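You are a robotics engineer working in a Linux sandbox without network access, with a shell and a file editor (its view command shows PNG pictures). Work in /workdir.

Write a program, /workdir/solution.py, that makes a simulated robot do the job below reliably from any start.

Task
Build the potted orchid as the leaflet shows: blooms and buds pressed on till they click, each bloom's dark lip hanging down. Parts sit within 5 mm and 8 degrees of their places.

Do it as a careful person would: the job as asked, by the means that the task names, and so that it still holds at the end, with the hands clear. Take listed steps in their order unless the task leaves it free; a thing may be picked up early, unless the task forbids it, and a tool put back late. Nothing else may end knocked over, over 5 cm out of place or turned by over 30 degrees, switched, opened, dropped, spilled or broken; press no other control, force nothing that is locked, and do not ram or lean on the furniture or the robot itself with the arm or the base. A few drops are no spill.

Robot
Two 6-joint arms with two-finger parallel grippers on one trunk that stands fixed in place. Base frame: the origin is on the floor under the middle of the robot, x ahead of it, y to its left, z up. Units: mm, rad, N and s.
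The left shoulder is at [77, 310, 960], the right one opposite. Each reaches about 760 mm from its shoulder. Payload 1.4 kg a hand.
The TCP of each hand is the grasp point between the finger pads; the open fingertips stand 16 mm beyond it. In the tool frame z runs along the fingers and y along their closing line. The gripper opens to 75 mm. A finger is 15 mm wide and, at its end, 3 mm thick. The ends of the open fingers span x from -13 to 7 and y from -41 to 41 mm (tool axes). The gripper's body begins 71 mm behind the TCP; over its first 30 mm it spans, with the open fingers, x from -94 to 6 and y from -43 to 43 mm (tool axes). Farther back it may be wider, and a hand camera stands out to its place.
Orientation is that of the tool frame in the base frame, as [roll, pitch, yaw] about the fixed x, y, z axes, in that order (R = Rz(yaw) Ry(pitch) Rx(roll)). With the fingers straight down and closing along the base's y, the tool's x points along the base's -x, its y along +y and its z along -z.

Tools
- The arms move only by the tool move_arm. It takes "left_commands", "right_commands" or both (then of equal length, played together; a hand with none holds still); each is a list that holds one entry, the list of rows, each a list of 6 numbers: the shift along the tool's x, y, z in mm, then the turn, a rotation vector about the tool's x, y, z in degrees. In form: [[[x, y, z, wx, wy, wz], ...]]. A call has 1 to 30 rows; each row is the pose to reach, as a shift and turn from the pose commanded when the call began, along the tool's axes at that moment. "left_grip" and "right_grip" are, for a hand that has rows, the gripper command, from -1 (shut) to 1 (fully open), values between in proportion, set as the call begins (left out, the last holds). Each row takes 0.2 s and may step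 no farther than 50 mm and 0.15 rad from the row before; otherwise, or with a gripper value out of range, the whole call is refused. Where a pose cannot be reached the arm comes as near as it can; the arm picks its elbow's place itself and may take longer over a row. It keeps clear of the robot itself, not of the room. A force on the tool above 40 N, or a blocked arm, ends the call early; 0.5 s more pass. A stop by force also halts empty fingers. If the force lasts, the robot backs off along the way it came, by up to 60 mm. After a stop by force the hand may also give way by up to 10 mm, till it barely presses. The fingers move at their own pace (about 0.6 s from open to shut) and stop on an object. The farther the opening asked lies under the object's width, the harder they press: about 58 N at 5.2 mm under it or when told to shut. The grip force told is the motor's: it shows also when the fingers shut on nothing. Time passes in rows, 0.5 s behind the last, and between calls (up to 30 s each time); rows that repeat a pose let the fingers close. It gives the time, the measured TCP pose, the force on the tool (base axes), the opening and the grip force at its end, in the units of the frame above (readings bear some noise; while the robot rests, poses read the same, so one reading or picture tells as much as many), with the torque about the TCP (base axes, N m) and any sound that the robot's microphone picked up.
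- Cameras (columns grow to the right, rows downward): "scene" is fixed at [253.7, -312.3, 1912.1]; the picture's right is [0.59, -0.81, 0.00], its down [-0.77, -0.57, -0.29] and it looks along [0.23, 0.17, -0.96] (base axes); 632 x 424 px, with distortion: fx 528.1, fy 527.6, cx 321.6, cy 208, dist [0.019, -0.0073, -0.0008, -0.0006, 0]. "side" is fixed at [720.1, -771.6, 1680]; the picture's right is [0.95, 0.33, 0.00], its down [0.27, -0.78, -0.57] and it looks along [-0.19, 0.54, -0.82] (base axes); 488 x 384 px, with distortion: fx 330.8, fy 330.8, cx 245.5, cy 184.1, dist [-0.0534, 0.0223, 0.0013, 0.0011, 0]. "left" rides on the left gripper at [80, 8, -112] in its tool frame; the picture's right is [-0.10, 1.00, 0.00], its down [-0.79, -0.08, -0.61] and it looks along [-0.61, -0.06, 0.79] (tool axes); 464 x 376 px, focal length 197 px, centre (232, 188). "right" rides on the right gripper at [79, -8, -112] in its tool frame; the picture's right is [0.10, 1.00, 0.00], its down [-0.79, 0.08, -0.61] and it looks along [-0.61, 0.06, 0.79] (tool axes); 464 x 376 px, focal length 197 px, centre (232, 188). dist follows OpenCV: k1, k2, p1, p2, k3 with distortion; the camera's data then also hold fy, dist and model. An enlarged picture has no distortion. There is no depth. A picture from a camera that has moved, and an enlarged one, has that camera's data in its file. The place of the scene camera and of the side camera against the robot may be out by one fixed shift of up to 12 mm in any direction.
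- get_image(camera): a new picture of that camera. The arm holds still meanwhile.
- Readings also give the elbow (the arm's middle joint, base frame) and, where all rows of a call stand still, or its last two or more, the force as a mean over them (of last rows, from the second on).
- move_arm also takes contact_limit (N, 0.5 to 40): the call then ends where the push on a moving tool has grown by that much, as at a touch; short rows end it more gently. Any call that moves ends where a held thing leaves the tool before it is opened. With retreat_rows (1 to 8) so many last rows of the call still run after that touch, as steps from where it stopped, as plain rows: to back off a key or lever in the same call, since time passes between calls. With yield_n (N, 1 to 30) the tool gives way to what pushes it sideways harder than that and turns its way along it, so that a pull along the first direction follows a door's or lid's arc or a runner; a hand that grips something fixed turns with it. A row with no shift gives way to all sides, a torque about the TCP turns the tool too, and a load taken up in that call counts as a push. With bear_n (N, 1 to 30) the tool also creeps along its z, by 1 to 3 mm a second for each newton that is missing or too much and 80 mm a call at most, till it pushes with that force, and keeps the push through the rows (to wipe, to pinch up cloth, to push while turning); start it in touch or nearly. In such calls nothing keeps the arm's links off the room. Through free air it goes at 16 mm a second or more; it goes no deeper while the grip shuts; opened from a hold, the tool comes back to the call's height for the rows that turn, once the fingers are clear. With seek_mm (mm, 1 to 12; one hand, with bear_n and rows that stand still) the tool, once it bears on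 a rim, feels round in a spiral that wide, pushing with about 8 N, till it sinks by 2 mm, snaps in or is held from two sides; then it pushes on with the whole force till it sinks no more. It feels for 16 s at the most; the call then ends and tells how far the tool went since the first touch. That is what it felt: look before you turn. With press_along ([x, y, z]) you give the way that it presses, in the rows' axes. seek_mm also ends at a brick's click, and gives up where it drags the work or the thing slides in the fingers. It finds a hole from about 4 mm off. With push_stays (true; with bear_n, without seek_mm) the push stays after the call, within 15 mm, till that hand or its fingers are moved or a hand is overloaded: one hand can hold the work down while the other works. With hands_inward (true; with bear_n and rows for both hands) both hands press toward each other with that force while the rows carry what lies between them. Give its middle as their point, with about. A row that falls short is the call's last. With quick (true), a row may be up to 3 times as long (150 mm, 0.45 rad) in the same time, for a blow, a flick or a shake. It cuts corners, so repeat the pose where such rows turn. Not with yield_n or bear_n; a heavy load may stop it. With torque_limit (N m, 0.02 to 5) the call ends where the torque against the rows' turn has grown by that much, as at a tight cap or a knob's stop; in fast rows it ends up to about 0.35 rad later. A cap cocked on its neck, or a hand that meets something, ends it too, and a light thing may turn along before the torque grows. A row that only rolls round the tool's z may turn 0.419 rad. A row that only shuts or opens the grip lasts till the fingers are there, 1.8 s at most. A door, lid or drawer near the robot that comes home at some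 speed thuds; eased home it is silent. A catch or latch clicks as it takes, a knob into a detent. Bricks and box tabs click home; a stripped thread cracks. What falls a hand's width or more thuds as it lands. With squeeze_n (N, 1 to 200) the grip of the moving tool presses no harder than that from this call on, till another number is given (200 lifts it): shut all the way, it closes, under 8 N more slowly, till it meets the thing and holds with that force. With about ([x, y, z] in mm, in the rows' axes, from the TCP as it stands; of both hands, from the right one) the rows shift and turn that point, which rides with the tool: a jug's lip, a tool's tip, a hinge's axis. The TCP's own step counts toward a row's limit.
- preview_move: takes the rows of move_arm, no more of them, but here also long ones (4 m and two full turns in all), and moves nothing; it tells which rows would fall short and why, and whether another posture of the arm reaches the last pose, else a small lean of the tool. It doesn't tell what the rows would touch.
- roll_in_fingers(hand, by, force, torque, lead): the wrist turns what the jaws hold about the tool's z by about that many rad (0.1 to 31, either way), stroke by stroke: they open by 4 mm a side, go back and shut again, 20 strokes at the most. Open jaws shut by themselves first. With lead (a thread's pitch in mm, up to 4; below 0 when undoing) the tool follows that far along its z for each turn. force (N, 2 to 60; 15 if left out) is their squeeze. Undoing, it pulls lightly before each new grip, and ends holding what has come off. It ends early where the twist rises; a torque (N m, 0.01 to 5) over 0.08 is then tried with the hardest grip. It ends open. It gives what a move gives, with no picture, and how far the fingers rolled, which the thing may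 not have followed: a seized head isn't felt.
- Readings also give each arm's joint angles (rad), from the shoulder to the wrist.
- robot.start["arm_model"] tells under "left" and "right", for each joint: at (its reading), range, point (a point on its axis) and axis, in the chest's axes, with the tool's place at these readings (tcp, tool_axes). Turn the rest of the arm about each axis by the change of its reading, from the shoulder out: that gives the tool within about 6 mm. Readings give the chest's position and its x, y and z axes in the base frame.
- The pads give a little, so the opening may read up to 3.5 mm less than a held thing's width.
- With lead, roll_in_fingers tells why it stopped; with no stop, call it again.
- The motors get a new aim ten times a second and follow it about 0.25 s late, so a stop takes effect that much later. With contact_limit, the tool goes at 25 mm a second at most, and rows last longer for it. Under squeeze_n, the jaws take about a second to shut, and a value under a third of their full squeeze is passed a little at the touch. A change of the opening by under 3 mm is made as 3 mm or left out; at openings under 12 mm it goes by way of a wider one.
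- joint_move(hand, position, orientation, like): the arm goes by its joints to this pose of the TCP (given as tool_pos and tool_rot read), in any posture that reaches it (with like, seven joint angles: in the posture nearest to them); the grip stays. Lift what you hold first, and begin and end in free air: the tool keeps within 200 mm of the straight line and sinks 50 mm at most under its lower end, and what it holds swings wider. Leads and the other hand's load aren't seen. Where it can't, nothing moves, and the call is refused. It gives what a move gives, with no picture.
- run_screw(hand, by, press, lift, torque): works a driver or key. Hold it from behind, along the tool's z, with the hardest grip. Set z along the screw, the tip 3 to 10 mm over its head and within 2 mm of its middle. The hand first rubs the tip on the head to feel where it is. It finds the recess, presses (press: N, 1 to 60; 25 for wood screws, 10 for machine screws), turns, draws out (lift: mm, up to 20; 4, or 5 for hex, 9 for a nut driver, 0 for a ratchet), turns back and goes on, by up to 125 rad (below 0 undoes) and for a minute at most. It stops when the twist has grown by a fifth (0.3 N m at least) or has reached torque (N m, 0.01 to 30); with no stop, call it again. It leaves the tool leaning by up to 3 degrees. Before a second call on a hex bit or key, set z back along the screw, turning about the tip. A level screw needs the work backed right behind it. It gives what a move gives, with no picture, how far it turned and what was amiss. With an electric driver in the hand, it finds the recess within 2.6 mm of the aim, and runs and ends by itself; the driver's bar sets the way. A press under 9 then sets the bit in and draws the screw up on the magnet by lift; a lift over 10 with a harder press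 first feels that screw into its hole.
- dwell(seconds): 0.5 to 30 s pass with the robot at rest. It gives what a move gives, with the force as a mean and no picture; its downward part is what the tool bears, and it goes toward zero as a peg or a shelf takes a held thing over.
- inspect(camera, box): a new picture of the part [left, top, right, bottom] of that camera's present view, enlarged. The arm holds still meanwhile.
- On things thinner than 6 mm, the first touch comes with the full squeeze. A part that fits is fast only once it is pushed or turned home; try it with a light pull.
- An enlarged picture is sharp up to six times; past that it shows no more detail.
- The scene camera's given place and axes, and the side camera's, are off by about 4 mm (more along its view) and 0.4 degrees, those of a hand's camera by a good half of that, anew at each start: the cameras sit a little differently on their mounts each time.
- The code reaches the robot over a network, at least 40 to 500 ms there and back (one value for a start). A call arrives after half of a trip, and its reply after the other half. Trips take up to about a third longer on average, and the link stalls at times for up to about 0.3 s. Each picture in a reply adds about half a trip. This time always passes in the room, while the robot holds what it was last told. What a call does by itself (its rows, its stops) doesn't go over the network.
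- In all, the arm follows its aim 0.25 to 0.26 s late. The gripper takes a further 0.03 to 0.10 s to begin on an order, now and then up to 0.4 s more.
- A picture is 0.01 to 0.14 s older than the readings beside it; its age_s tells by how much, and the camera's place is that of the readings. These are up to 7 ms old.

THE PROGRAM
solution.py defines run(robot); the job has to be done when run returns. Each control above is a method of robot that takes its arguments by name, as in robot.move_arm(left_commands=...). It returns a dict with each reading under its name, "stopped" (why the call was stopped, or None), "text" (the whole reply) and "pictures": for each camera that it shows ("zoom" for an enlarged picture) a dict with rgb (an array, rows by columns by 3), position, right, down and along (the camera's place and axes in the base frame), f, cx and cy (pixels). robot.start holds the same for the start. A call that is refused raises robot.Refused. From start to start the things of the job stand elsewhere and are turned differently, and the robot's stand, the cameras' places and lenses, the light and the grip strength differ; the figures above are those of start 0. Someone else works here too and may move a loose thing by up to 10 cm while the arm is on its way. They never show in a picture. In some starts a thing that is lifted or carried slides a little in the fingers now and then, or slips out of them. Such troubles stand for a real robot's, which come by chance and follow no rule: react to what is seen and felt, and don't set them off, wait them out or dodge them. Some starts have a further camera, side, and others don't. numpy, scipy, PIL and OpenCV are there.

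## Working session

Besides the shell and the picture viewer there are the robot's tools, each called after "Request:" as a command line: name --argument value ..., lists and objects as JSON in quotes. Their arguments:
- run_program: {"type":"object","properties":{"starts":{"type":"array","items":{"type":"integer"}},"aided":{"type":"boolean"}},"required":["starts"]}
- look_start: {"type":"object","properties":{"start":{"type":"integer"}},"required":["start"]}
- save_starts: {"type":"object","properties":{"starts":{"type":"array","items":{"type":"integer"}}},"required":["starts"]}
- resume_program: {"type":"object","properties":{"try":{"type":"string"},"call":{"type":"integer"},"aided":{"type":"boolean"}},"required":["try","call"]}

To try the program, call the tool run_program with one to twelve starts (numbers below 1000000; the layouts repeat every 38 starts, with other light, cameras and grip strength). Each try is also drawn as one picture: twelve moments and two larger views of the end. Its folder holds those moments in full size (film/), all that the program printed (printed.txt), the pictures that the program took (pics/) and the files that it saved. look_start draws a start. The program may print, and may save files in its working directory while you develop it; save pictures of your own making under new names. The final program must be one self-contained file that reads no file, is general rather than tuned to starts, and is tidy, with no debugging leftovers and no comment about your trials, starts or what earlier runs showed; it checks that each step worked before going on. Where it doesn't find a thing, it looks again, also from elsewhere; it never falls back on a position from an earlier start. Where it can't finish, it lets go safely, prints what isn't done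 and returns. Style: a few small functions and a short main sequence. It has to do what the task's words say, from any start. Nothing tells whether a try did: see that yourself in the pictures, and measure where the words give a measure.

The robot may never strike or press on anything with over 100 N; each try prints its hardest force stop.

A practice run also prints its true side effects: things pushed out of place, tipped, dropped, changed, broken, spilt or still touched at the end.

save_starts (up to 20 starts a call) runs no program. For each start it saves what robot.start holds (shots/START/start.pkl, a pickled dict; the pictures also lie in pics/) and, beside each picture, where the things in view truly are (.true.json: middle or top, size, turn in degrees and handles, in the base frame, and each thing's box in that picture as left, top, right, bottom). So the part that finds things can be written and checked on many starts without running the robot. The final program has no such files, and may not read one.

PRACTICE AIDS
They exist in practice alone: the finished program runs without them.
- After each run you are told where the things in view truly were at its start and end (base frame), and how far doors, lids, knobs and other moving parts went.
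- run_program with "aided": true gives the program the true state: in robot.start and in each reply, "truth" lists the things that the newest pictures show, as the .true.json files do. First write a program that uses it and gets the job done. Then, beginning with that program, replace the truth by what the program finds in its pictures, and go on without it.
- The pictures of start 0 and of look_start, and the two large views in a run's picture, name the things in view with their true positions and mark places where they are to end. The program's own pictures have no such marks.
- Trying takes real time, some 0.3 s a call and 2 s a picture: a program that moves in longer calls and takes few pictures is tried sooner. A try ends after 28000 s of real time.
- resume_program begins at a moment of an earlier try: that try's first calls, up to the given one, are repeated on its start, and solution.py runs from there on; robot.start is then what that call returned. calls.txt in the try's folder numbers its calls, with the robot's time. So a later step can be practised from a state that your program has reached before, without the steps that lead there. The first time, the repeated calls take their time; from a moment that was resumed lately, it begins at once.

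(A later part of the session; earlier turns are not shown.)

```bash
cd /workdir && cat dev/src/k_main.py dev/src/g_cell.py dev/src/e_arm.py
```

```text
# ---------------------------------------------------------------- the job

def prepare(cell):
    for arm in cell.arms:
        arm.follow(paced([arm.q, PARKS[0]]))
    search(cell)


def make_room(cell):
    clear_away(cell, cell.pot.T, np.zeros((0, 3)))


def askew(seat, along, degrees):
    return degrees > 7.5 or along > 3.5 and seat.base == "pot"


def build_step(cell, seat):
    """Put a part into its seat, and see to it till it is home and straight."""
    arms = []
    if seat not in cell.seated:
        goal = seat_station(cell, seat, cell.plant)
        arm = fetch(cell, seat.kind, goal)
        arms = put_in(cell, hand_over(cell, arm, goal) if choose_variant(cell, arm, seat) is None else arm, seat)
    for effort in range(5):
        thing, offset = cell.seated[seat], check_seat(cell, arms, seat)
        if offset is None and not thing.clicked:
            cell.forget(thing)
            raise Trouble(f"the {seat.kind} isn't in its seat")
        if offset and askew(seat, *offset):
            arms = regrip(cell, seat)
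        elif seat.base != "pot" and not thing.clicked and (effort < 2 or offset[0] > 1.2):
            arms = pinch(cell, seat, thing, effort)
        else:
            cell.done.add(seat)
            return
    raise Trouble(f"the {seat.kind} doesn't sit right")


def build(cell):
    """Do the steps that are still open, in the leaflet's order. Of the long leaves, the one toward the table's middle comes first."""
    for seat in (SEATS[1::-1] if cell.pot.T[1, 3] > 0 else SEATS[:2]) + SEATS[2:]:
        if seat not in cell.done and any(part.kind == seat.base for part in cell.plant):
            attempt(cell, build_step, seat)


def review(cell):
    """Look at every part once more; one that has shifted since it was put in counts as not done."""
    for seat in [seat for seat in SEATS if seat in cell.done]:
        offset = check_seat(cell, [], seat)
        if offset and askew(seat, *offset):
            cell.done.remove(seat)


def free_hands(cell):
    for arm in cell.arms:
        if arm.held:
            with contextlib.suppress(Trouble):
                check_hold(cell, arm)
                lay_down(cell, arm, find_spare_place(cell, arm))


def withdraw(cell):
    free_hands(cell)
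    for arm in cell.arms:
        cell.park(arm)


def attempt(cell, step, *details, tries=4):
    """Do a step; if it goes wrong, see where things are now and start it afresh, another way. Tell whether it was done."""
    for arm in cell.arms:
        arm.setbacks = []
    for i in range(tries):
        try:
            if i or any(arm.held for arm in cell.arms):
                free_hands(cell)
                search(cell)
            step(cell, *details)
            return True
        except (Trouble, cell.robot.Refused) as trouble:
            print(f"{step.__name__}: {trouble}")
            for arm in cell.arms:
                arm.setbacks.append(arm.q)
    return False


def run(robot):
    cell = Cell(robot)
    if attempt(cell, prepare) and attempt(cell, calibrate):
        attempt(cell, place_pot)
        attempt(cell, make_room, tries=2)
        build(cell)
        attempt(cell, review, tries=2)
        build(cell)
    attempt(cell, withdraw)
    undone = [f"{seat.kind} on the {seat.base}" for seat in SEATS if seat not in cell.done]
    print("Not done: " + ", ".join(undone) if undone else "The orchid is built.")


# ---------------------------------------------------------------- the robot among the things

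PARKS = np.array([(-0.6, -0.9, 2.3, 1.1, 1.57, 0), (0.25, -0.9, 2.3, 1.1, 1.57, 0)])
DOWNWARD = np.array([turn(Z, yaw) @ turn(Y, -tilt) @ turn(Y, 180) @ turn(Z, roll)
                     for yaw in range(-120, 121, 15) for tilt in range(4, 110, 12) for roll in range(-90, 91, 30)])


class Cell:
    """Both arms, the cameras and what is known about the things."""

    def __init__(self, robot):
        self.robot, self.arms = robot, [Arm(robot, side) for side in SIDES]
        self.lenses = {name: robot.start["pictures"][name] for name in ("scene", *SIDES)}
        self.whites = {name: grey_of(picture["rgb"]) for name, picture in self.lenses.items()}
        self.scene, self.table, self.things = camera_of(self.lenses["scene"]), None, []
        self.seated, self.done, self.rng = {}, set(), np.random.default_rng(0)

    def all(self, kind):
        return [thing for thing in self.things if thing.kind == kind]

    def one(self, kind):
        if not self.all(kind):
            raise Trouble(f"the {kind} isn't in sight")
        return self.all(kind)[0]

    @property
    def pot(self):
        return self.one("pot")

    @property
    def plant(self):
        return [self.pot, *self.seated.values()]

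    def forget(self, thing):
        """Give up a thing that isn't where it was, with all that sits on it."""
        for part in [t for t in self.things if t.parent is thing]:
            self.forget(part)
        self.things.remove(thing)
        self.seated = {seat: part for seat, part in self.seated.items() if part is not thing}
        self.done &= set(self.seated)

    def other(self, arm):
        return self.arms[arm is self.arms[0]]

    def space(self, without=(), more=(), **options):
        """The obstacles that no hand holds."""
        left_out = [arm.held for arm in self.arms] + list(without)
        return Space(self.table, [t for t in self.things if t not in left_out] + list(more), **options)

    def around(self, arm, margin=0.0):
        """The obstacles for an arm, among them the other arm."""
        other = self.other(arm)
        return self.space(balls=other.balls(other.q, load=other.load)[0], margin=margin)

    def go(self, arm, q, margin=0.0, yields=True):
        """Travel to joint angles, around whatever is in the way; the other arm makes room if it may."""
        other = self.other(arm)
        yields = yields and not other.held
        if yields and Space(self.table, [], other.balls(other.q)[0]).clearance(arm.balls(q, load=arm.load), 60, False)[0] < 60:
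            self.park(other)
        for overhang in 15, 300:
            space = self.around(arm, margin)
            out, back = way_out(arm, space, arm.q), way_out(arm, space, q)[::-1]
            route = find_route(arm, space, out[-1], back[0], overhang)
            if route is not None:
                arm.trim = np.zeros(6)
                return arm.follow(np.r_[out[1:], paced(route), back[1:]])
            if yields:
                self.park(other)
        raise Trouble(f"the {arm.side} arm has no free way")

    def park(self, arm, which=0):
        if travel(arm.q, PARKS[which]) > 80:
            self.go(arm, PARKS[which], yields=False)

    def photo(self, arm, point, radius):
        """An enlarged view of a point's surroundings, from an arm's camera or else from the scene camera."""
        name = arm.side if arm else "scene"
        lens, c = self.lenses[name], apply(inv(arm.eye if arm else self.scene), point)
        size = np.array(lens["rgb"].shape[1::-1])
        half = size / 2 * np.clip(2 * radius * lens["f"] / max(c[2], 1) / size[1], 1 / 6, 1)
        centre = np.clip(c[:2] / max(c[2], 1) * lens["f"] + [lens["cx"], lens["cy"]], half, size - half)
        picture = self.robot.inspect(camera=name, box=np.round(np.r_[centre - half, centre + half]).astype(int).tolist())["pictures"]["zoom"]
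        if arm:
            arm.read = arm.nominal.inverse(camera_of(picture) @ inv(arm.given_mount))[0][0]
        view = View(picture, self.whites[name], arm.eye if arm else self.scene)
        view.doubt = view.doubt * (1 if arm else 2)
        for each in self.arms:
            view.cover_balls(each.balls(each.q)[0] + [0, 0, 0, 0.7 if each is arm else 3])
        if arm:
            view.hide(PALM, arm.T)
        return view

    def masked(self, view, thing):
        """A view with what other things hide of a thing left out."""
        view = view.copy()
        if thing.kind == "pot":
            view.cover(apply(thing.T, MODELS["walls"].skin(2)), 2)
        for other in self.things:
            near = np.linalg.norm(np.cross(other.middle - thing.middle, unit(thing.middle - view.camera[:3, 3])))
            if other is not thing and other.kind not in ("leaflet", "pad", "board") and near < thing.model.radius + other.model.radius + 10:
                view.cover(other.skin, other.model.spacing)
        return view

    def estimates(self, things, views, poses=None):
        """First guesses of the poses of things; how far off each may be depends on what holds it."""
        found = []
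        for thing, T in zip(things, poses or [thing.T for thing in things]):
            base, middle = found[0] if found and thing.parent is things[0] else None, thing.model.middle
            if base:
                prior = leeway(thing.local, (0.8, 0.8, 3), (3, 3, 6))
            elif thing.kind == "pot":
                prior = leeway(T, 3, (0.5, 0.5, 2), SOIL * Z)
            elif isinstance(thing.parent, Arm):
                prior = leeway(thing.local, (3, 2, 3), (3, 6, 3), apply(inv(thing.local), 9 * Z))
            elif thing.kind in STEMS and thing.parent:
                prior = leeway(T, 2.5, (1, 1, 4), STEMS[thing.kind][0])
            else:
                prior = leeway(T, 6, 7, middle)
            found.append(Estimate(thing.model, T, prior, [self.masked(view, thing) for view in views], base))
        return found

    def survey(self):
        """Look over the table with the scene camera, and add what isn't known yet."""
        height, width = self.lenses["scene"]["rgb"].shape[:2]
        boxes = [[round(k) for k in (i * width / 3, j * height / 3, (i + 1) * width / 3, (j + 1) * height / 3)] for j in range(3) for i in range(3)]
        view = View(mosaic([self.robot.inspect(camera="scene", box=b)["pictures"]["zoom"] for b in boxes]), self.whites["scene"], self.scene)
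        for arm in self.arms:
            view.cover_balls(arm.balls(arm.q)[0] + [0, 0, 0, 8])
        if self.table is None:
            self.table, self.things = find_table(view), [find_leaflet(view)]
        find_things(view, self.things, self.table)
        for pot in self.all("pot"):
            if pot.T[0, 0] < 0:
                pot.T = pot.T @ turn(Z, 180)

    def viewpoints(self, arm, point, ahead, space, room=ROOM):
        """Joint angles from which an arm has a point at that place in its tool frame, and the lines of sight."""
        poses = shift(*point) @ DOWNWARD @ shift(*-np.asarray(ahead, float))
        qs, margin = arm.kin.inverse(poses)
        poses, qs = poses[margin > 0.1], qs[margin > 0.1]
        free = space.room(arm, poses, arm.width, arm.load, room) >= room
        return qs[free], unit(point - (poses[free] @ arm.mount)[:, :3, 3])


def solve_calibration(cell, sightings, fingers, seen):
    """The arms' errors and the pot's pose that best explain the pictures of the pot and of the fingers."""
    own_spread = np.r_[np.full(6, 0.04), 0.002, np.full(3, 1.6), np.full(3, 0.005), np.full(3, 2.0), np.full(3, 0.002)]
    spread = np.r_[own_spread, own_spread, 10, 10, 4, 0.003, 0.003, 0.03, 1, 1, 0.3, 0.001, 0.001, 0.005]

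    def adopt(p):
        for arm, own in zip(cell.arms, p[:38].reshape(2, 19)):
            arm.offsets, arm.backlash, arm.mount = own[:6], own[6], arm.given_mount @ untwist(own[7:13])
            arm.kin.range = arm.nominal.range + np.c_[own[:6].clip(0, None), own[:6].clip(None, 0)]
            foot = arm.kin.points[0]
            arm.kin.base = untwist(p[38:44]) @ shift(*foot) @ untwist(own[13:]) @ shift(*-foot)
        cell.pot.T = seen @ untwist(p[44:])

    def misses(p):
        adopt(p * spread)
        terms = [p]
        for arm in cell.arms:
            qs = [read + arm.offsets + arm.backlash * way * np.eye(6)[0] for read, way, _, _ in sightings[arm.side]]
            for T, (_, _, M, root) in zip(arm.kin.chain(qs)[0] if qs else (), sightings[arm.side]):
                terms.append(root @ twist(inv(T @ arm.mount @ M) @ cell.pot.T))
            terms += [root @ twist(inv(arm.mount @ M)) for M, root in fingers[arm.side]]
        return np.concatenate(terms)

    adopt(least_squares(misses, np.zeros(len(spread)), loss="soft_l1", f_scale=3, max_nfev=12).x * spread)


def in_camera(estimate):
    """An estimate's pose in its one camera's frame, and the root of its information matrix."""
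    return inv(estimate.views[0].camera) @ estimate.T, np.linalg.cholesky(inv(estimate.covariance)).T


def sight_pot(cell, arm, doubt):
    view, pot = cell.photo(arm, apply(cell.pot.T, SOIL * Z), 65 + doubt), cell.pot
    view.doubt = np.array([0.5, 0.5, 0.5, 0.0015, 0.0015, 0.0015])
    view = cell.masked(view, pot)
    T = slide(view, pot.model, pot.T, doubt, np.arange(-3, 4) * doubt / 30)
    found, = fit([Estimate(pot.model, T, leeway(T, 25, 6, SOIL * Z), [view])], (20, 14, 10, 6, 4, 3, 3))
    return [(arm.read, arm.way, *in_camera(found))] if found.share > 0.6 else []


def sight_fingers(cell, arm):
    """Pictures of an arm's own fingertips against a bare part of the table."""
    spots = box(cell.table[0, 0] + np.arange(100, 500, 40), np.linspace(cell.table[0, 1] + 70, cell.table[1, 1] - 70, 26), [TABLE])
    taken = cKDTree(np.concatenate([t.model.skin(12) @ t.T[:3, :3].T + t.T[:3, 3] for t in cell.things])[:, :2]).query(spots[:, :2])[0]
    for spot in spots[np.argsort(0.1 * np.linalg.norm(spots - arm.kin.points[0], axis=1) - np.minimum(taken, 120))]:
        qs, _ = cell.viewpoints(arm, spot, -arm.mount[:3, 3] * 1.2, cell.around(arm), 40)
        if len(qs):
            cell.go(arm, qs[travel(qs, arm.q).argmin()])
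            break
    found = []
    for width in (60, 25):
        arm.grip(width)
        view = cell.photo(arm, apply(arm.T, -5 * Z), 0.45 * width + 15)
        view.rgb, view.doubt = view.rgb / np.percentile(view.rgb, 90, axis=(0, 1)).astype(np.float32), view.doubt / 4
        view.depth[:] = FAR
        estimate, = fit([Estimate(gripper_model(arm.width), arm.T, leeway(arm.T, 4, 1), [view])], (24, 16, 10, 6, 4, 3))
        found += [in_camera(estimate)] if estimate.share > 0.6 else []
    return found


def calibrate(cell):
    """Find how far the arms and cameras are off their readings, by looking at the pot from many postures."""
    sightings, fingers, seen = {side: [] for side in SIDES}, {side: [] for side in SIDES}, cell.pot.T
    for arm in cell.arms:
        visited = [PARKS[0]]
        for i in range(14):
            known = len(sightings[arm.side])
            margin, ahead = (45, 240) if known < 3 else (15, (110, 200)[i % 2])
            qs, sights = cell.viewpoints(arm, apply(cell.pot.T, SOIL * Z), (15, 0, ahead), cell.around(arm, margin))
            qs = qs[sights[:, 2] < -0.55]
            if known < 8 and len(qs):
                novelty = np.linalg.norm((qs[:, None] - visited) * [3, 1.5, 1.5, 1.5, 1.5, 0.7], axis=2).min(1)
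                visited.append(qs[novelty.argmax() if known else np.abs(qs[:, 3:] - [0, 1.57, 0]).sum(1).argmin()])
                with contextlib.suppress(Trouble):
                    cell.go(arm, visited[-1], margin)
                    sightings[arm.side] += sight_pot(cell, arm, 70 if known < 2 else 40 if known < 4 else 12)
                    solve_calibration(cell, sightings, fingers, seen)
        if len(sightings[arm.side]) < 6:
            raise Trouble(f"the {arm.side} camera doesn't find the pot")
        fingers[arm.side] = sight_fingers(cell, arm)
        solve_calibration(cell, sightings, fingers, seen)
        cell.park(arm)
    error = (cell.pot.T - seen)[:2, 3]
    cell.scene, cell.table = shift(*error) @ cell.scene, cell.table + error
    for thing in cell.things:
        if thing is not cell.pot:
            thing.T = shift(*error) @ thing.T


# ---------------------------------------------------------------- the arms

PLAY = np.array([[6.2, 5, 5, 9, 14, 11], [0, 2.1, 2.3, 8.5, 0, 0]]) / 1000  # how far friction leaves each joint behind, and more for each N m
SAG = np.array([[0, 2, 0, 0, 0, 0], [0, -0.6, -0.7, 0, 0, 0]]) / 1000  # how far each joint has to be aimed off, and more for each N m
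LEVER = np.array([500, 500, 400, 250, 200, 100])  # mm of travel for each radian of a joint
STIFFNESS = np.array([80, 80, 80, 10, 10, 10]) * 1000.0  # N mm for each radian that a joint is held off its aim
FULL_WIDTH, LINK = 75.0, 44.0  # the fingers' widest opening, and the radius of the links


def finger_balls():
    """Balls (x, y, z, radius) that hold the finger whose inner face is at y = 0."""
    balls = []
    for z, r in (13.5, 2), (10, 2.2), (6, 2.5), (2, 2.8), (-3, 3), (-9, 3.4), (-16, 4.5), (-25, 6.5), (-36, 9), (-50, 12), (-62, 14):
        low, high, inner = (np.interp(-z, -FINGER[:, 0], FINGER[:, i]) for i in (1, 2, 3))
        n = int((high - low - 2 * r) / (1.7 * r)) + 2
        balls += [(x, inner + r - 0.3, z, r + max(-z - 12, 0) / 15) for x in np.linspace(low + r, high - r, n)]
    return np.array(balls)


FINGER_BALLS = finger_balls()
BODY_BALLS = np.array([(x, y, -80, 11) for x in np.linspace(-85, -3, 7) for y in np.linspace(-35, 35, 6)]
                      + [(x, y, -96, 18) for x in np.linspace(-78, -10, 4) for y in (-30, 0, 30)]
                      + [(-44, 0, z, 38) for z in (-125, -150, -180)] + [(88, y, -122, 17) for y in (-8, 8)]
                      + [(x, 0, -126, 16) for x in (5, 32, 59)])


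def hand_balls(widths):
    """For each opening, balls that hold the hand."""
    finger = FINGER_BALLS + np.multiply.outer(np.atleast_1d(widths), [[0, 0.5, 0, 0]])
    return np.concatenate([finger, finger * [1, -1, 1, 1], np.broadcast_to(BODY_BALLS, (len(finger), *BODY_BALLS.shape))], 1)


def carry(T, balls):
    """Balls moved by poses (n, 4, 4)."""
    points = apply(T, balls[..., :3])
    return np.concatenate([points, np.broadcast_to(balls[..., 3:], (*points.shape[:2], 1))], -1)


def between(A, B, share):
    """The pose that part of the way from A to B, on a straight line."""
    return A @ untwist(twist(inv(A) @ B) * share)


def thing_balls(model, T, radius=2.0):
    points = apply(T, model.skin(5))
    return np.c_[points, np.full(len(points), radius)]


class Trouble(Exception):
    """A step that didn't go as planned."""


class Arm:
    """One arm with its camera. Its poses and joint angles are the true ones, as far as they are calibrated."""

    def __init__(self, robot, side):
        self.robot, self.side = robot, side
        self.kin, self.nominal = Kinematics(robot.start, side), Kinematics(robot.start, side)
        self.offsets, self.backlash = np.zeros(6), 0.0
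        self.trim, self.way = np.zeros(6), np.zeros(6)
        self.held, self.heard, self.adrift, self.setbacks = None, "", False, []
        self.update(robot.start)
        self.goal, self.command = self.read, self.nominal.forward(self.read)
        self.mount = self.given_mount = inv(self.command) @ camera_of(robot.start["pictures"][side])

    def update(self, reply):
        self.angles = list(reply[self.side + "_joint angles"])
        T = self.nominal.forward(np.array(self.angles)[Kinematics.JOINTS])
        self.read = self.nominal.inverse(pose(T[:3, :3], reply[self.side + "_tool_pos"]))[0][0]
        self.width = reply[self.side + "_width"]
        self.heard += "".join(line for line in reply["text"].splitlines() if "heard" in line)

    @property
    def q(self):
        return self.read + self.offsets + self.backlash * self.way * np.eye(6)[0]

    @property
    def T(self):
        return self.kin.forward(self.q)

    @property
    def aim(self):
        return self.kin.forward(self.goal + self.offsets)

    @property
    def eye(self):
        return self.T @ self.mount

    @property
    def load(self):
        return self.held and thing_balls(self.held.model, self.held.local)

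    def joints(self, T):
        qs, margin = self.kin.inverse(T)
        if margin.min() < 0.005:
            raise Trouble(f"a place is beyond the {self.side} arm's reach")
        return qs if T.ndim == 3 else qs[0]

    def balls(self, qs, width=None, load=None):
        """Balls (n, k, 4) that hold the hand, the links and a load (balls in the tool frame)."""
        T, p, axes = self.kin.chain(qs)
        elbow = 0.82 * p[:, 2] + 0.18 * p[:, 3] + 0.2 * np.cross(p[:, 3] - p[:, 2], axes[:, 2])
        spans = ((p[:, 1], p[:, 2], (0.6, 0.8, 1)), (elbow, elbow + 28 * axes[:, 2], (-1, 1)), (elbow, p[:, 3], (0.2, 0.4, 0.6, 0.8, 1)),
                 (p[:, 3], p[:, 4], (0.5, 1)), (p[:, 4], p[:, 4] + 18 * axes[:, 4], (1,)))
        links = np.stack([np.c_[a + (b - a) * share, np.full(len(T), LINK)] for a, b, shares in spans for share in shares], 1)
        hand = carry(T, hand_balls(self.width if width is None else width))
        return np.concatenate([hand, links] + ([] if load is None else [carry(T, load)]), 1)

    def send(self, poses, **options):
        """Command poses, in as many rows and calls as that takes."""
        rows = []
        for T in poses:
            last = rows[-1] if rows else self.command
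            n = int(max(np.array(gap(last, T)) / (46, 8))) + 1
            rows += [between(last, T, (i + 1) / n) for i in range(n)]
        for chunk in np.array_split(np.array(rows), -(-len(rows) // 30)):
            steps = [(twist(inv(self.command) @ T) * np.repeat([1, 180 / np.pi], 3)).tolist() for T in chunk]
            reply = self.robot.move_arm(**{self.side + "_commands": [steps]}, **options)
            self.update(reply)
            self.command = chunk[-1]
            if reply["stopped"] or "out of reach" in reply["text"]:
                self.reset()
                raise Trouble(f"the {self.side} arm fell short: {reply['stopped'] or 'out of reach'}")

    def reset(self):
        """After a move that fell short, make the measured pose the commanded one."""
        self.goal, self.command, self.way, self.adrift = self.read, self.nominal.forward(self.read), np.zeros(6), True
        position, orientation = self.command[:3, 3].tolist(), Rotation.from_matrix(self.command[:3, :3]).as_euler("xyz").tolist()
        with contextlib.suppress(self.robot.Refused):
            self.update(self.robot.joint_move(hand=self.side, position=position, orientation=orientation, like=self.angles))
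            self.adrift = False

    def bearing(self, qs):
        """The torques (N m) that the arm's own weight puts on its joints."""
        T, p, axes = self.kin.chain(qs)
        masses = (1.2, (p[:, 1] + p[:, 2]) / 2, 1), (1.0, (p[:, 2] + p[:, 3]) / 2, 2), (0.6, p[:, 4], 3), (0.8, T[:, :3, 3] - 130 * T[:, :3, 2], 5)
        return sum(0.0098 * kg * np.sum(np.cross(at[:, None] - p, -Z) * axes, 2) * (np.arange(6) <= last) for kg, at, last in masses)

    def follow(self, path, learn=0.0, ahead=0.0):
        """Drive through joint angles, aiming past each by what friction holds back and by ahead; learn from where the arm ends."""
        if self.adrift:
            self.reset()
        aims, torques = [], self.bearing(path)
        plays, sags = PLAY[0] + PLAY[1] * np.abs(torques), SAG[0] + SAG[1] * torques + self.trim
        for q, play, sag, more in zip(path - self.offsets, plays, sags, np.broadcast_to(ahead, path.shape)):
            way = np.where(np.abs(q - self.goal) > 2e-4, np.sign(q - self.goal), self.way)
            if not aims and (way != self.way).any():
                aims.append(self.goal + sag + play * way)
            self.way, self.goal = way, q
            aims.append(q + more + sag + play * way - self.backlash * way * np.eye(6)[0])
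        self.send(self.nominal.chain(aims + aims[-1:])[0])
        self.trim = np.clip(self.trim + learn * (path[-1] - self.q), -0.015, 0.015)

    def line(self, A, B, step):
        """Joint angles that lead straight from one pose to another."""
        n = int(max(np.array(gap(A, B)) / (step, step / 2))) + 1
        return self.joints(np.array([between(A, B, (i + 1) / n) for i in range(n)]))

    def straight(self, T, step=4.0):
        self.follow(self.line(self.aim, T, step))

    def enter(self, T, way):
        """Go straight to a pose, and press on if the tool falls short along the way there."""
        self.straight(T, 3.5)
        for _ in range(2):
            short = (T[:3, 3] - self.T[:3, 3]) @ way
            if short > 1.3:
                self.straight(shift(*way * min(short, 4)) @ self.aim)

    def back_off(self, mm):
        self.straight(self.aim @ shift(z=-mm), 7.0)

    def approach(self, T, back, tolerance, point, tries=4):
        """Come to a pose from a short way back, again and again until a point of the tool is that near across the way."""
        start, way = shift(*back) @ T, unit(back)
        path = self.line(start, T, 3.0)
        short = path[-1] - self.joints(start)
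        path = path - np.outer(np.linspace(1, 0, len(path)), np.sign(short) * np.maximum(0.012 - np.abs(short), 0))
        for attempt in range(tries):
            self.follow(np.r_[self.line(self.aim, self.kin.forward(path[0]), 8.0), path], 0.7 if attempt < 2 else 0.4)
            miss = apply(self.T, point) - apply(T, point)
            if np.linalg.norm(miss - way * (miss @ way) * 0.7) < tolerance:
                return

    def relax(self):
        """Stop pressing, and stay where the tool is."""
        self.goal, self.way = self.read, np.zeros(6)
        self.follow(self.q[None])

    def wiggle(self, T, way, radius, force=0.0):
        """Go to a pose while the wrist circles, which frees a held part that catches on the edge of its hole.

        A force is built up meanwhile, with which the part's origin presses on along that way; the circles grow with it.
        """
        i, (_, points, axes) = np.arange(1, 19), self.kin.chain(self.q)
        slopes = np.cross(axes[0], self.held.T[:3, 3] - points[0])
        levers = np.maximum(np.linalg.norm(np.cross(slopes[3:5], way), axis=1), 110)
        pushed = force * np.minimum(i / 8, 1)
        circle = (radius + 0.6 * pushed) * np.minimum(np.minimum(i, i[-1] - i) / 2.5, 1) * np.exp(2j * np.pi * i / 9)
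        path = np.linspace(self.goal + self.offsets, self.joints(T), len(i) + 1)[1:]
        path[:, 3:5] += np.c_[circle.real, circle.imag] / levers
        self.follow(path, ahead=np.outer(pushed, slopes @ way / STIFFNESS))
        if force:
            self.relax()

    def grip(self, width, force=200):
        """Open or shut the fingers, pressing no harder than that."""
        options = {self.side + "_grip": float(np.clip(2 * width / FULL_WIDTH - 1, -1, 1)), "squeeze_n": force}
        self.send([self.command], **options)
        for _ in range(6):
            before = self.width
            if width and abs(before - width) < 1.5:
                return
            self.send([self.command])
            if abs(self.width - before) < 0.3:
                return

    def slacken(self):
        """Keep hold, but as lightly as the fingers can."""
        for force in 4, 1:
            self.send([self.command] * 3, **{self.side + "_grip": -1, "squeeze_n": force})

    def take(self, thing):
        self.held = thing
        thing.attach(self)

    def let_go(self, opening, parent=None):
        self.held.attach(parent)
        self.held = None
        self.grip(opening)
```

```bash
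cd /workdir && cat dev/src/f_space.py dev/src/c_vision.py
```

```text
# ---------------------------------------------------------------- keeping clear

ROBOT_BOXES = [((-300, -450, 0), (180, 450, 874)), ((-90, -50, 0), (20, 50, 1800)), ((-300, 500, 0), (215, 1000, 920)),
               ((0, 240, 0), (125, 360, 1010)), ((0, -360, 0), (125, -240, 1010))]
ROOM = 14.0  # mm kept free around an arm that travels
LINK_ROOM = 17.0  # mm more kept between a link and the things or the other arm
BALL_SIZES = np.array([3.5, 8, 12, 18, 38, LINK])


def box_distance(points, low, high):
    out = np.maximum(np.asarray(low) - points, points - np.asarray(high))
    return np.linalg.norm(np.maximum(out, 0), axis=-1) + np.minimum(out.max(-1), 0)


def gap_to(tree, balls, enough):
    """The gap between each ball and some points, counted up to a limit."""
    gaps = np.full(balls.shape[:-1], float(enough))
    for group in balls[..., 3] < 10, balls[..., 3] >= 10:
        part = balls[group]
        gaps[group] = tree.query(part[:, :3], distance_upper_bound=part[:, 3].max(initial=0) + enough)[0] - part[:, 3]
    return np.minimum(gaps, enough)


class Space:
    """The table, the robot's stand, some things and perhaps the balls of another arm, none smaller than berth, as obstacles."""

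    def __init__(self, table, things, balls=None, margin=0.0, berth=30.0):
        self.table, self.margin = table, margin
        self.stand, self.flat = [(np.eye(4), *corners) for corners in ROBOT_BOXES], [(np.eye(4), (*table[0], 0), (*table[1], TABLE))]
        self.flat += [(inv(t.T), t.model.vertices.min(0), t.model.vertices.max(0)) for t in things if t.kind in FIXTURES]
        self.trees = [(cKDTree(np.concatenate([np.zeros((1, 3))] + [t.skin for t in things if t.kind not in FIXTURES + ("leaflet",)])), 0)]
        self.trees += [(cKDTree(t.skin), 15) for t in things if t.kind == "leaflet"]
        if balls is not None:
            sizes = np.maximum(BALL_SIZES[np.searchsorted(BALL_SIZES, balls[:, 3])], berth)
            self.trees += [(cKDTree(balls[sizes == size, :3]), size) for size in set(sizes)]

    def clearance(self, balls, enough=25.0, furniture=True):
        """For sets of balls (n, k, 4), the least gap of each to the obstacles, counted up to a limit."""
        links, balls = balls[..., 3:] == LINK, balls + [0, 0, 0, self.margin]
        wide = balls + [0, 0, 0, LINK_ROOM]
        guarded = np.where(links, wide, balls)
        gaps = np.min([gap_to(tree, wide if thick == LINK else guarded, enough + thick) - thick for tree, thick in self.trees], 0)
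        low, back = balls[..., 2] - balls[..., 3] < TABLE + 20 + enough, balls[..., 0] - balls[..., 3] < 215 + enough
        for boxes, near, spare in ((self.flat, low, 0), (self.stand, back, self.margin + 8)) if furniture else ():
            for T, *corners in boxes:
                gaps[near] = np.minimum(gaps[near], box_distance(apply(T, balls[near, :3]), *corners) - balls[near, 3] + spare)
        return gaps.min(1)

    def room(self, arm, poses, width, load=None, enough=ROOM):
        """For tool poses: the clearance of the arm, or a number far below zero where it can't reach."""
        qs, margin = arm.kin.inverse(poses)
        gaps = np.full(len(qs), -99.0)
        reached = np.flatnonzero(margin > 0.045)
        for part in np.array_split(reached, len(reached) // 400 + 1) if len(reached) else ():
            gaps[part] = self.clearance(arm.balls(qs[part], np.broadcast_to(width, len(qs))[part], load), enough)
        return gaps


def travel(a, b):
    return np.linalg.norm((a - b) * LEVER, axis=-1)


def waypoints(arm, ends, n=500):
    """Joint angles to try on the way: behind and above its ends at first, then farther and farther afield."""
    rng = np.random.default_rng(0)
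    near = [shift(z=up) @ T @ shift(z=-back) for up, back in ((0, 50), (50, 0), (70, 70), (0, 120), (150, 0)) for T in arm.kin.chain(ends)[0]]
    qs, margin = arm.kin.inverse(np.array(near))
    mixed = ends[0] + rng.uniform(-0.3, 1.3, (n, 6)).clip(0, 1) * (ends[1] - ends[0])
    spread = np.linspace(0.2, 0.7, n)[:, None]
    far = (mixed + spread * (rng.normal(size=(n, 6)) - np.eye(6)[1])).clip(*(arm.kin.range + [0.08, -0.08]).T)
    return np.r_[qs[margin > 0.06], far]


def way_out(arm, space, q):
    """Joint angles that lead in a straight line from q to where the arm has room, without coming nearer to anything."""
    T, options = arm.kin.forward(q), []
    for i, way in enumerate(unit([-T[:3, 2], Z, Z - T[:3, 2], *(side * T[:3, a] for a in (0, 1) for side in (1, -1))])):
        poses = np.array([shift(*way * mm) @ T for mm in range(0, 100, 6)])
        room = space.room(arm, poses, arm.width, arm.load)
        room[np.maximum.accumulate(np.maximum.accumulate(room) - room) > 1.5] = -FAR
        options.append((room.max() - room.argmax() / 8 - i / 3, poses[:room.argmax() + 1]))
        if room.max() >= ROOM and not i:
            break
    return arm.kin.inverse(max(options, key=lambda option: option[0])[1])[0]


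def find_route(arm, space, start, goal, overhang):
    """Joint angles between which the arm can travel in straight joint moves, or None. A tree of ways grows from either end.

    What the hand carries keeps over the table, but for that overhang.
    """
    ends, load = np.array([start, goal]), arm.load
    at_ends = space.clearance(arm.balls(ends, load=load))

    def inland(qs):
        return inside(space.table, arm.kin.chain(qs)[0][:, :3, 3]) if arm.held else np.zeros(len(qs))

    shore = min(*inland(ends), 80) - overhang

    def advance(a, b):
        """b if the way there is free, else a place short of the obstacle."""
        qs = np.linspace(a, b, int(travel(a, b) / np.clip(at_ends.min() + space.margin, 5, 12)) + 2)
        need = np.minimum(ROOM, (at_ends - 1.5 + 0.15 * travel(qs[:, None], ends)).min(1))
        for i in range(0, len(qs), 16):
            part = np.s_[i:i + 16]
            blocked = (space.clearance(arm.balls(qs[part], load=load), ROOM) < need[part]) | (inland(qs[part]) < shore)
            if blocked.any():
                return qs[max(i + blocked.argmax() - 4, 0)]
        return b

    def extend(tree, target):
        way = min(tree, key=lambda way: travel(way[-1], target))
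        tree.append(way + [advance(way[-1], target)])
        return tree[-1]

    def shorten(route):
        k = next(k for k in range(len(route) - 1, 0, -1) if k == 1 or advance(route[0], route[k]) is route[k])
        return [route[0]] + (shorten(route[k:]) if k < len(route) - 1 else [route[k]])

    if advance(start, goal) is goal:
        return ends
    trees = [[start]], [[goal]]
    for i, target in enumerate(waypoints(arm, ends) if at_ends.min() + space.margin > -8 else ()):
        one = extend(trees[i % 2], target)
        two = extend(trees[1 - i % 2], one[-1])
        if two[-1] is one[-1]:
            route = (one + two[-2::-1])[::1 - 2 * (i % 2)]
            for _ in range(2):
                route = shorten([q for a, b in zip(route, route[1:]) for q in np.linspace(a, b, 3, endpoint=False)] + route[-1:])[::-1]
            return np.array(route)
    return None


def paced(route, step=42.0):
    """Joint angles along a route that start and end gently and slow down at its corners."""
    rows = []
    for a, b in zip(route, route[1:]):
        t = np.linspace(0, 1, int(travel(a, b) / step) + 3)[1:]
        rows.append(a + np.outer(0.3 * t + 0.7 * t * t * (3 - 2 * t), b - a))
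    return np.concatenate(rows)


# ---------------------------------------------------------------- fitting models to pictures

PIXEL_CENTRE = 0.5
EDGE_WEIGHT = 0.25
FAR = 1e4


class View:
    """An undistorted picture, its camera, maps of how well each pixel matches a colour, and the depth of what is in the way."""

    def __init__(self, picture, white, camera=None):
        self.rgb = picture["rgb"].astype(np.float32) / np.float32(white)
        self.f, self.centre = picture["f"], np.array([picture["cx"], picture["cy"]]) - PIXEL_CENTRE
        self.camera = camera_of(picture) if camera is None else camera
        self.doubt = np.array([0.7, 0.7, 0.7, 0.003, 0.003, 0.003])
        self.shape = self.rgb.shape[:2]
        self.depth = np.full(self.shape, FAR, np.float32)
        self.maps, self.blur = {}, 1.0

    @property
    def hidden(self):
        return self.depth < FAR

    def project(self, points):
        c = apply(inv(self.camera), points)
        return c[..., :2] / np.maximum(c[..., 2:], 5.0) * self.f + self.centre

    def ray(self, pixels):
        p = (np.asarray(pixels, float) - self.centre) / self.f
        return unit(np.concatenate([p, np.ones_like(p[..., :1])], -1)) @ self.camera[:3, :3].T

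    def at_height(self, pixels, z):
        ray, eye = self.ray(pixels), self.camera[:3, 3]
        return eye + ray * ((z - eye[2]) / ray[..., 2:])

    def distance(self, points):
        return np.maximum((points - self.camera[:3, 3]) @ self.camera[:3, 2], 20.0)

    def scale(self, point):
        """Pixels per mm at a point."""
        return self.f / self.distance(point)

    def colour(self, name):
        if name not in self.maps:
            r, g, b = cv2.split(cv2.GaussianBlur(self.rgb, (0, 0), self.blur))
            self.maps[name] = np.clip(COLOURS[name](r, g, b), 0, 1).astype(np.float32)
        return self.maps[name]

    def copy(self):
        twin = copy.copy(self)
        twin.depth = self.depth.copy()
        return twin

    def crop(self, point, radius, density=np.inf):
        """The surroundings of a point, at no more than that many pixels per mm."""
        k = min(1.0, density / self.scale(point))
        half = int(radius * self.scale(point)) + 1
        corner = np.round(self.project(point)).astype(int) - half
        move, size = np.float32(np.c_[np.eye(2), -corner]), (2 * half, 2 * half)
        part, n = copy.copy(self), max(int(2 * half * k), 4)
        part.rgb = cv2.resize(cv2.warpAffine(self.rgb, move, size), (n, n), interpolation=cv2.INTER_AREA)
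        part.depth = cv2.resize(cv2.warpAffine(self.depth, move, size, flags=cv2.INTER_NEAREST), (n, n), interpolation=cv2.INTER_NEAREST)
        part.f, part.centre = self.f * n / size[0], (self.centre - corner + 0.5) * n / size[0] - 0.5
        part.shape, part.maps, part.blur = (n, n), {}, max(self.blur * k, 0.3)
        return part

    def paint(self, model, T, colour=None):
        """The silhouette of a model, or of its pieces of one colour."""
        image = np.zeros(self.shape, np.uint8)
        pixels = np.round(np.clip(self.project(apply(T, model.vertices)), -4000, 4000) * 16).astype(np.int32)
        for piece, name in model.pieces:
            if colour in (None, name):
                cv2.fillConvexPoly(image, cv2.convexHull(pixels[piece]), 1, shift=4)
        return image

    def hide(self, model, T, border=3):
        """Leave out all that a model's silhouette covers."""
        self.depth[grow(self.paint(model, T), border) > 0] = 0

    def cover(self, points, spacing):
        """Leave out what lies behind a surface, given as points that far apart."""
        pixels, distance = np.round(self.project(points)).astype(int), self.distance(points)
        inside = (pixels >= 0).all(1) & (pixels < self.shape[::-1]).all(1) & (distance > 30)
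        if inside.any():
            layer = np.full(self.shape, FAR, np.float32)
            np.minimum.at(layer, (pixels[inside, 1], pixels[inside, 0]), distance[inside])
            size = 2 * int(0.8 * spacing * self.f / np.median(distance[inside])) + 3
            self.depth = np.minimum(self.depth, cv2.erode(layer, np.ones((size, size))))

    def cover_balls(self, balls):
        layer = np.full(self.shape, FAR, np.float32)
        for ball in balls[np.argsort(-self.distance(balls[:, :3]))]:
            distance, pixel = self.distance(ball[:3]), np.clip(self.project(ball[:3]), -9000, 9000)
            if distance > 20 + ball[3]:
                cv2.circle(layer, pixel.astype(int).tolist(), int(ball[3] * self.f / distance) + 1, distance - ball[3], -1)
        self.depth = np.minimum(self.depth, layer)


def camera_of(picture):
    return pose(Rotation.from_matrix(np.c_[picture["right"], picture["down"], picture["along"]]).as_matrix(), picture["position"])


def grow(mask, pixels):
    return cv2.dilate(mask, np.ones((2 * int(pixels) + 1,) * 2, np.uint8))


def grey_of(rgb):
    """The colour that this camera gives to grey things."""
    x = rgb[::4, ::4].reshape(-1, 3).astype(float)
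    x = x[x.sum(1) > np.percentile(x.sum(1), 45)]
    grey = np.median(x, 0)
    for limit in (0.2, 0.1, 0.06):
        tint = np.ptp(x / grey, axis=1) / (x / grey).mean(1)
        grey = np.median(x[tint <= max(limit, np.percentile(tint, 10))], 0)
    return grey


def mosaic(tiles):
    """One picture from enlargements that share a camera."""
    f = max(t["f"] for t in tiles)
    spans = np.array([(np.array([(0, 0), t["rgb"].shape[1::-1]]) - [t["cx"], t["cy"]]) * f / t["f"] for t in tiles])
    low, high = spans[:, 0].min(0), spans[:, 1].max(0)
    rgb = np.zeros((*(high - low).astype(int)[::-1], 3), np.uint8)
    for t, span in zip(tiles, spans):
        k = f / t["f"]
        move = np.c_[np.eye(2) * k, span[0] - low + PIXEL_CENTRE * (k - 1)]
        cv2.warpAffine(t["rgb"], move, rgb.shape[1::-1], rgb, cv2.INTER_LINEAR, cv2.BORDER_TRANSPARENT)
    seams = rgb.max(2) == 0
    rgb[seams] = cv2.dilate(rgb, np.ones((5, 5)))[seams]
    return dict(tiles[0], rgb=rgb, f=f, cx=-low[0], cy=-low[1])


def sample(image, pixels, outside=0):
    p = pixels.astype(np.float32).reshape(len(pixels), -1, 2)
    return cv2.remap(image, p[..., 0], p[..., 1], cv2.INTER_LINEAR, borderValue=outside).reshape(pixels.shape[:-1] + image.shape[2:])


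def outline(view, model, T, spacing=5.0):
    """Points on the visible borders of a model's colours, in its own frame, with their outward normals and colours."""
    pixels = np.clip(view.project(apply(T, model.vertices)), -4000, 4000)
    found, covers = [(np.zeros((0, 3)), np.zeros((0, 2)), np.zeros(0, str))], model.covers[int((inv(T) @ view.camera)[2, 3] < 0)]
    for colour in model.colours:
        hulls = [piece[cv2.convexHull(pixels[piece].astype(np.float32), returnPoints=False)[:, 0]]
                 for piece, name in model.pieces if name == colour]
        a, b = np.concatenate(hulls), np.concatenate([np.roll(h, -1) for h in hulls])
        step = pixels[b] - pixels[a]
        run = np.r_[0, np.cumsum(np.linalg.norm(step, axis=1))]
        at = np.arange(spacing / 2, run[-1], max(spacing, run[-1] / 6000))
        if len(at):
            k = np.searchsorted(run, at) - 1
            local = model.vertices[a[k]] + (model.vertices[b[k]] - model.vertices[a[k]]) * ((at - run[k]) / (run[k + 1] - run[k]))[:, None]
            point, normal = view.project(apply(T, local)), unit(step[k, ::-1] * [1, -1])
            ahead = np.minimum(sample(view.depth, point + 3 * normal), sample(view.depth, point - 3 * normal))
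            keep = (sample(view.paint(model, T, colour), point + 2.2 * normal, 1) == 0) & (ahead > view.distance(apply(T, local)) - 2)
            for other in covers.get(colour, ()):
                keep &= sample(view.paint(model, T, other), point - 2 * normal) == 0
            found.append((local[keep], normal[keep], np.full(keep.sum(), colour)))
    return [np.concatenate(v) for v in zip(*found)]


def find_edges(view, points, normals, colours, reach):
    """How far along each normal the colour really ends (pixels), and how clearly."""
    steps = np.arange(-reach - 4, reach + 5, dtype=float)
    lines = view.project(points)[:, None] + normals[:, None] * steps[:, None]
    value = np.zeros(lines.shape[:2], np.float32)
    for name in set(colours):
        value[colours == name] = sample(view.colour(name), lines[colours == name])
    drop = (value[:, :-8] + value[:, 1:-7] + value[:, 2:-6] - value[:, 6:-2] - value[:, 7:-1] - value[:, 8:]) / 3
    drop += 0.5 * (value[:, 3:-5] - value[:, 5:-3])
    blind = sample(view.depth, lines) < view.distance(points)[:, None] - 2
    drop[blind[:, :-8] | blind[:, 8:]] = 0
    best = np.argmax(drop * (1 - 0.4 * (steps[4:-4] / reach) ** 2), 1)
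    rows = np.arange(len(points))
    near = best[:, None] + np.arange(9)
    rgb = sample(view.rgb, lines[rows[:, None], near])
    slope = np.maximum(np.einsum("nkc,nc->nk", np.diff(rgb, axis=1), rgb[:, 7] - rgb[:, 1]), 0) ** 2
    middle = slope @ (np.arange(8) - 3.5) / (slope.sum(1) + 1e-12)
    return steps[4:-4][best] + middle, drop[rows, best]


class Estimate:
    """The pose of a model as some views show it.

    prior is the information matrix of the first guess, in the model's frame. The guess moves along with the estimate base, if any.
    """

    def __init__(self, model, T, prior, views, base=None):
        self.model, self.T, self.prior, self.views, self.base = model, T, prior, views, base
        self.first = inv(base.T) @ T if base else T
        self.share, self.covariance = 0.0, inv(prior)

    @property
    def guess(self):
        return self.base.T @ self.first if self.base else self.first


class Edges:
    """The edges of one estimate in one view, as terms of a least-squares fit."""

    def __init__(self, estimate, view, reach):
        self.estimate, self.view, self.reach = estimate, view, reach
        self.local, self.normal, colour = outline(view, estimate.model, estimate.T)
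        if len(self.local):
            points = apply(estimate.T, self.local)
            offset, clear = find_edges(view, points, self.normal, colour, reach)
            self.target, self.clear = np.sum(view.project(points) * self.normal, 1) + offset, clear > 0.3

    def terms(self):
        """Information and pull for the model's and the camera's twist, with the outline free to swell a little."""
        view, T = self.view, self.estimate.T
        M = inv(view.camera) @ T
        c = apply(M, self.local)
        miss = self.target - np.sum(view.project(apply(T, self.local)) * self.normal, 1)
        slope = np.c_[self.normal, -np.sum(self.normal * c[:, :2], 1) / c[:, 2]] * (view.f / c[:, 2:])
        own = slope @ M[:3, :3]
        jac = np.c_[own, np.cross(self.local, own), -slope, -np.cross(c, slope), miss, np.ones(len(c))]
        weight = self.clear / (1 + (miss / max(self.reach / 3, 1.0)) ** 2) ** 2 * EDGE_WEIGHT
        self.hits = self.clear & (np.abs(miss) < np.maximum(1.5, 0.5 * view.f / c[:, 2]))
        A = jac.T @ (jac * weight[:, None])
        A = A[:13, :13] - np.outer(A[13, :13], A[13, :13]) / (A[13, 13] + 4)
        return A[:12, :12], A[:12, 12]


def fit(estimates, reaches, moved=None):
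    """Move the estimates onto their edges. All have the same views, each masked its own way; a base comes first. The cameras may shift a little."""
    cameras = [view.camera for view in estimates[0].views]
    for estimate in estimates:
        estimate.views = [copy.copy(view) for view in estimate.views]
        for view, camera in zip(estimate.views, moved or cameras):
            view.camera = camera
    prior = block_diag(*[e.prior for e in estimates], *[np.diag(view.doubt ** -2.0) for view in estimates[0].views])
    links = np.eye(len(prior))
    for i, estimate in enumerate(estimates):
        if estimate.base:
            links[6 * i:6 * i + 6, :6] = -adjoint(inv(estimate.first))
    for reach in reaches:
        edges = {(i, j + len(estimates)): Edges(e, view, reach) for i, e in enumerate(estimates) for j, view in enumerate(e.views)}
        edges = {key: edge for key, edge in edges.items() if len(edge.local) >= 6}
        for _ in range(3):
            back = [inv(e.T) @ e.guess for e in estimates] + [inv(v.camera) @ C for v, C in zip(estimates[0].views, cameras)]
            information, pull = links.T @ prior @ links, links.T @ prior @ np.concatenate([twist(T) for T in back])
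            for (i, j), edge in edges.items():
                rows = np.r_[6 * i:6 * i + 6, 6 * j:6 * j + 6]
                A, b = edge.terms()
                information[np.ix_(rows, rows)] += A
                pull[rows] += b
            steps = [untwist(v) for v in np.linalg.solve(information, pull).reshape(-1, 6)]
            for estimate, step in zip(estimates, steps):
                estimate.T = estimate.T @ step
                for view, move in zip(estimate.views, steps[len(estimates):]):
                    view.camera = view.camera @ move
    for i, estimate in enumerate(estimates):
        hits = np.concatenate([edge.hits for key, edge in edges.items() if key[0] == i] + [np.zeros(6)])
        estimate.share, estimate.covariance = hits.mean(), inv(information)[6 * i:6 * i + 6, 6 * i:6 * i + 6]
    return estimates


def leeway(T, mm, degrees, about=(0, 0, 0)):
    """Information matrix, in the frame T, of a point of it known to mm and a turn known to degrees (base axes)."""
    to_base = np.kron(np.eye(2), T[:3, :3])
    to_base[:3, 3:] = T[:3, :3] @ np.cross(np.eye(3), about).T
    sigma = np.r_[np.broadcast_to(mm, 3), np.radians(np.broadcast_to(degrees, 3))]
    return to_base.T @ np.diag(sigma ** -2.0) @ to_base


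def slide(view, model, T, reach_mm, twists=(0,)):
    """The pose whose silhouette matches best among those shifted across the line of sight and turned about it."""
    middle = apply(T, model.middle)
    sight, scale = unit(middle - view.camera[:3, 3]), view.scale(middle)
    k = min(1.0, 1.2 / scale)
    pad = int(reach_mm * scale * k) + 2

    def small(image):
        return cv2.resize(image.astype(np.float32), None, fx=k, fy=k, interpolation=cv2.INTER_AREA)

    seen = {c: cv2.copyMakeBorder(small(np.where(view.depth < view.distance(middle), 0, view.colour(c) - 0.3)), pad, pad, pad, pad, cv2.BORDER_CONSTANT, value=0)
            for c in model.colours}
    far = np.hypot(*np.mgrid[-pad:pad + 1, -pad:pad + 1]) / pad
    best = (-np.inf, T)
    for degrees in twists:
        U = shift(*middle) @ turn(sight, degrees) @ shift(*-middle) @ T
        total = 0
        for c in model.colours:
            mask = small(view.paint(model, U, c))
            ring = cv2.dilate(mask, np.ones((5, 5), np.uint8)) - mask
            total = total + cv2.matchTemplate(seen[c], mask - 0.5 * ring, cv2.TM_CCORR) / np.sqrt(mask.sum() + 20)
        total = total * (1 - 0.2 * far ** 2)
        row, col = np.unravel_index(np.argmax(total), total.shape)
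        if total[row, col] > best[0]:
            ray = view.ray(view.project(middle) + (np.array([col, row]) - pad) / k)
            eye, swing = view.camera[:3, 3], np.cross(sight, ray)
            best = (total[row, col], shift(*eye) @ untwist(np.r_[0, 0, 0, swing]) @ shift(*-eye) @ U)
    return best[1]
```

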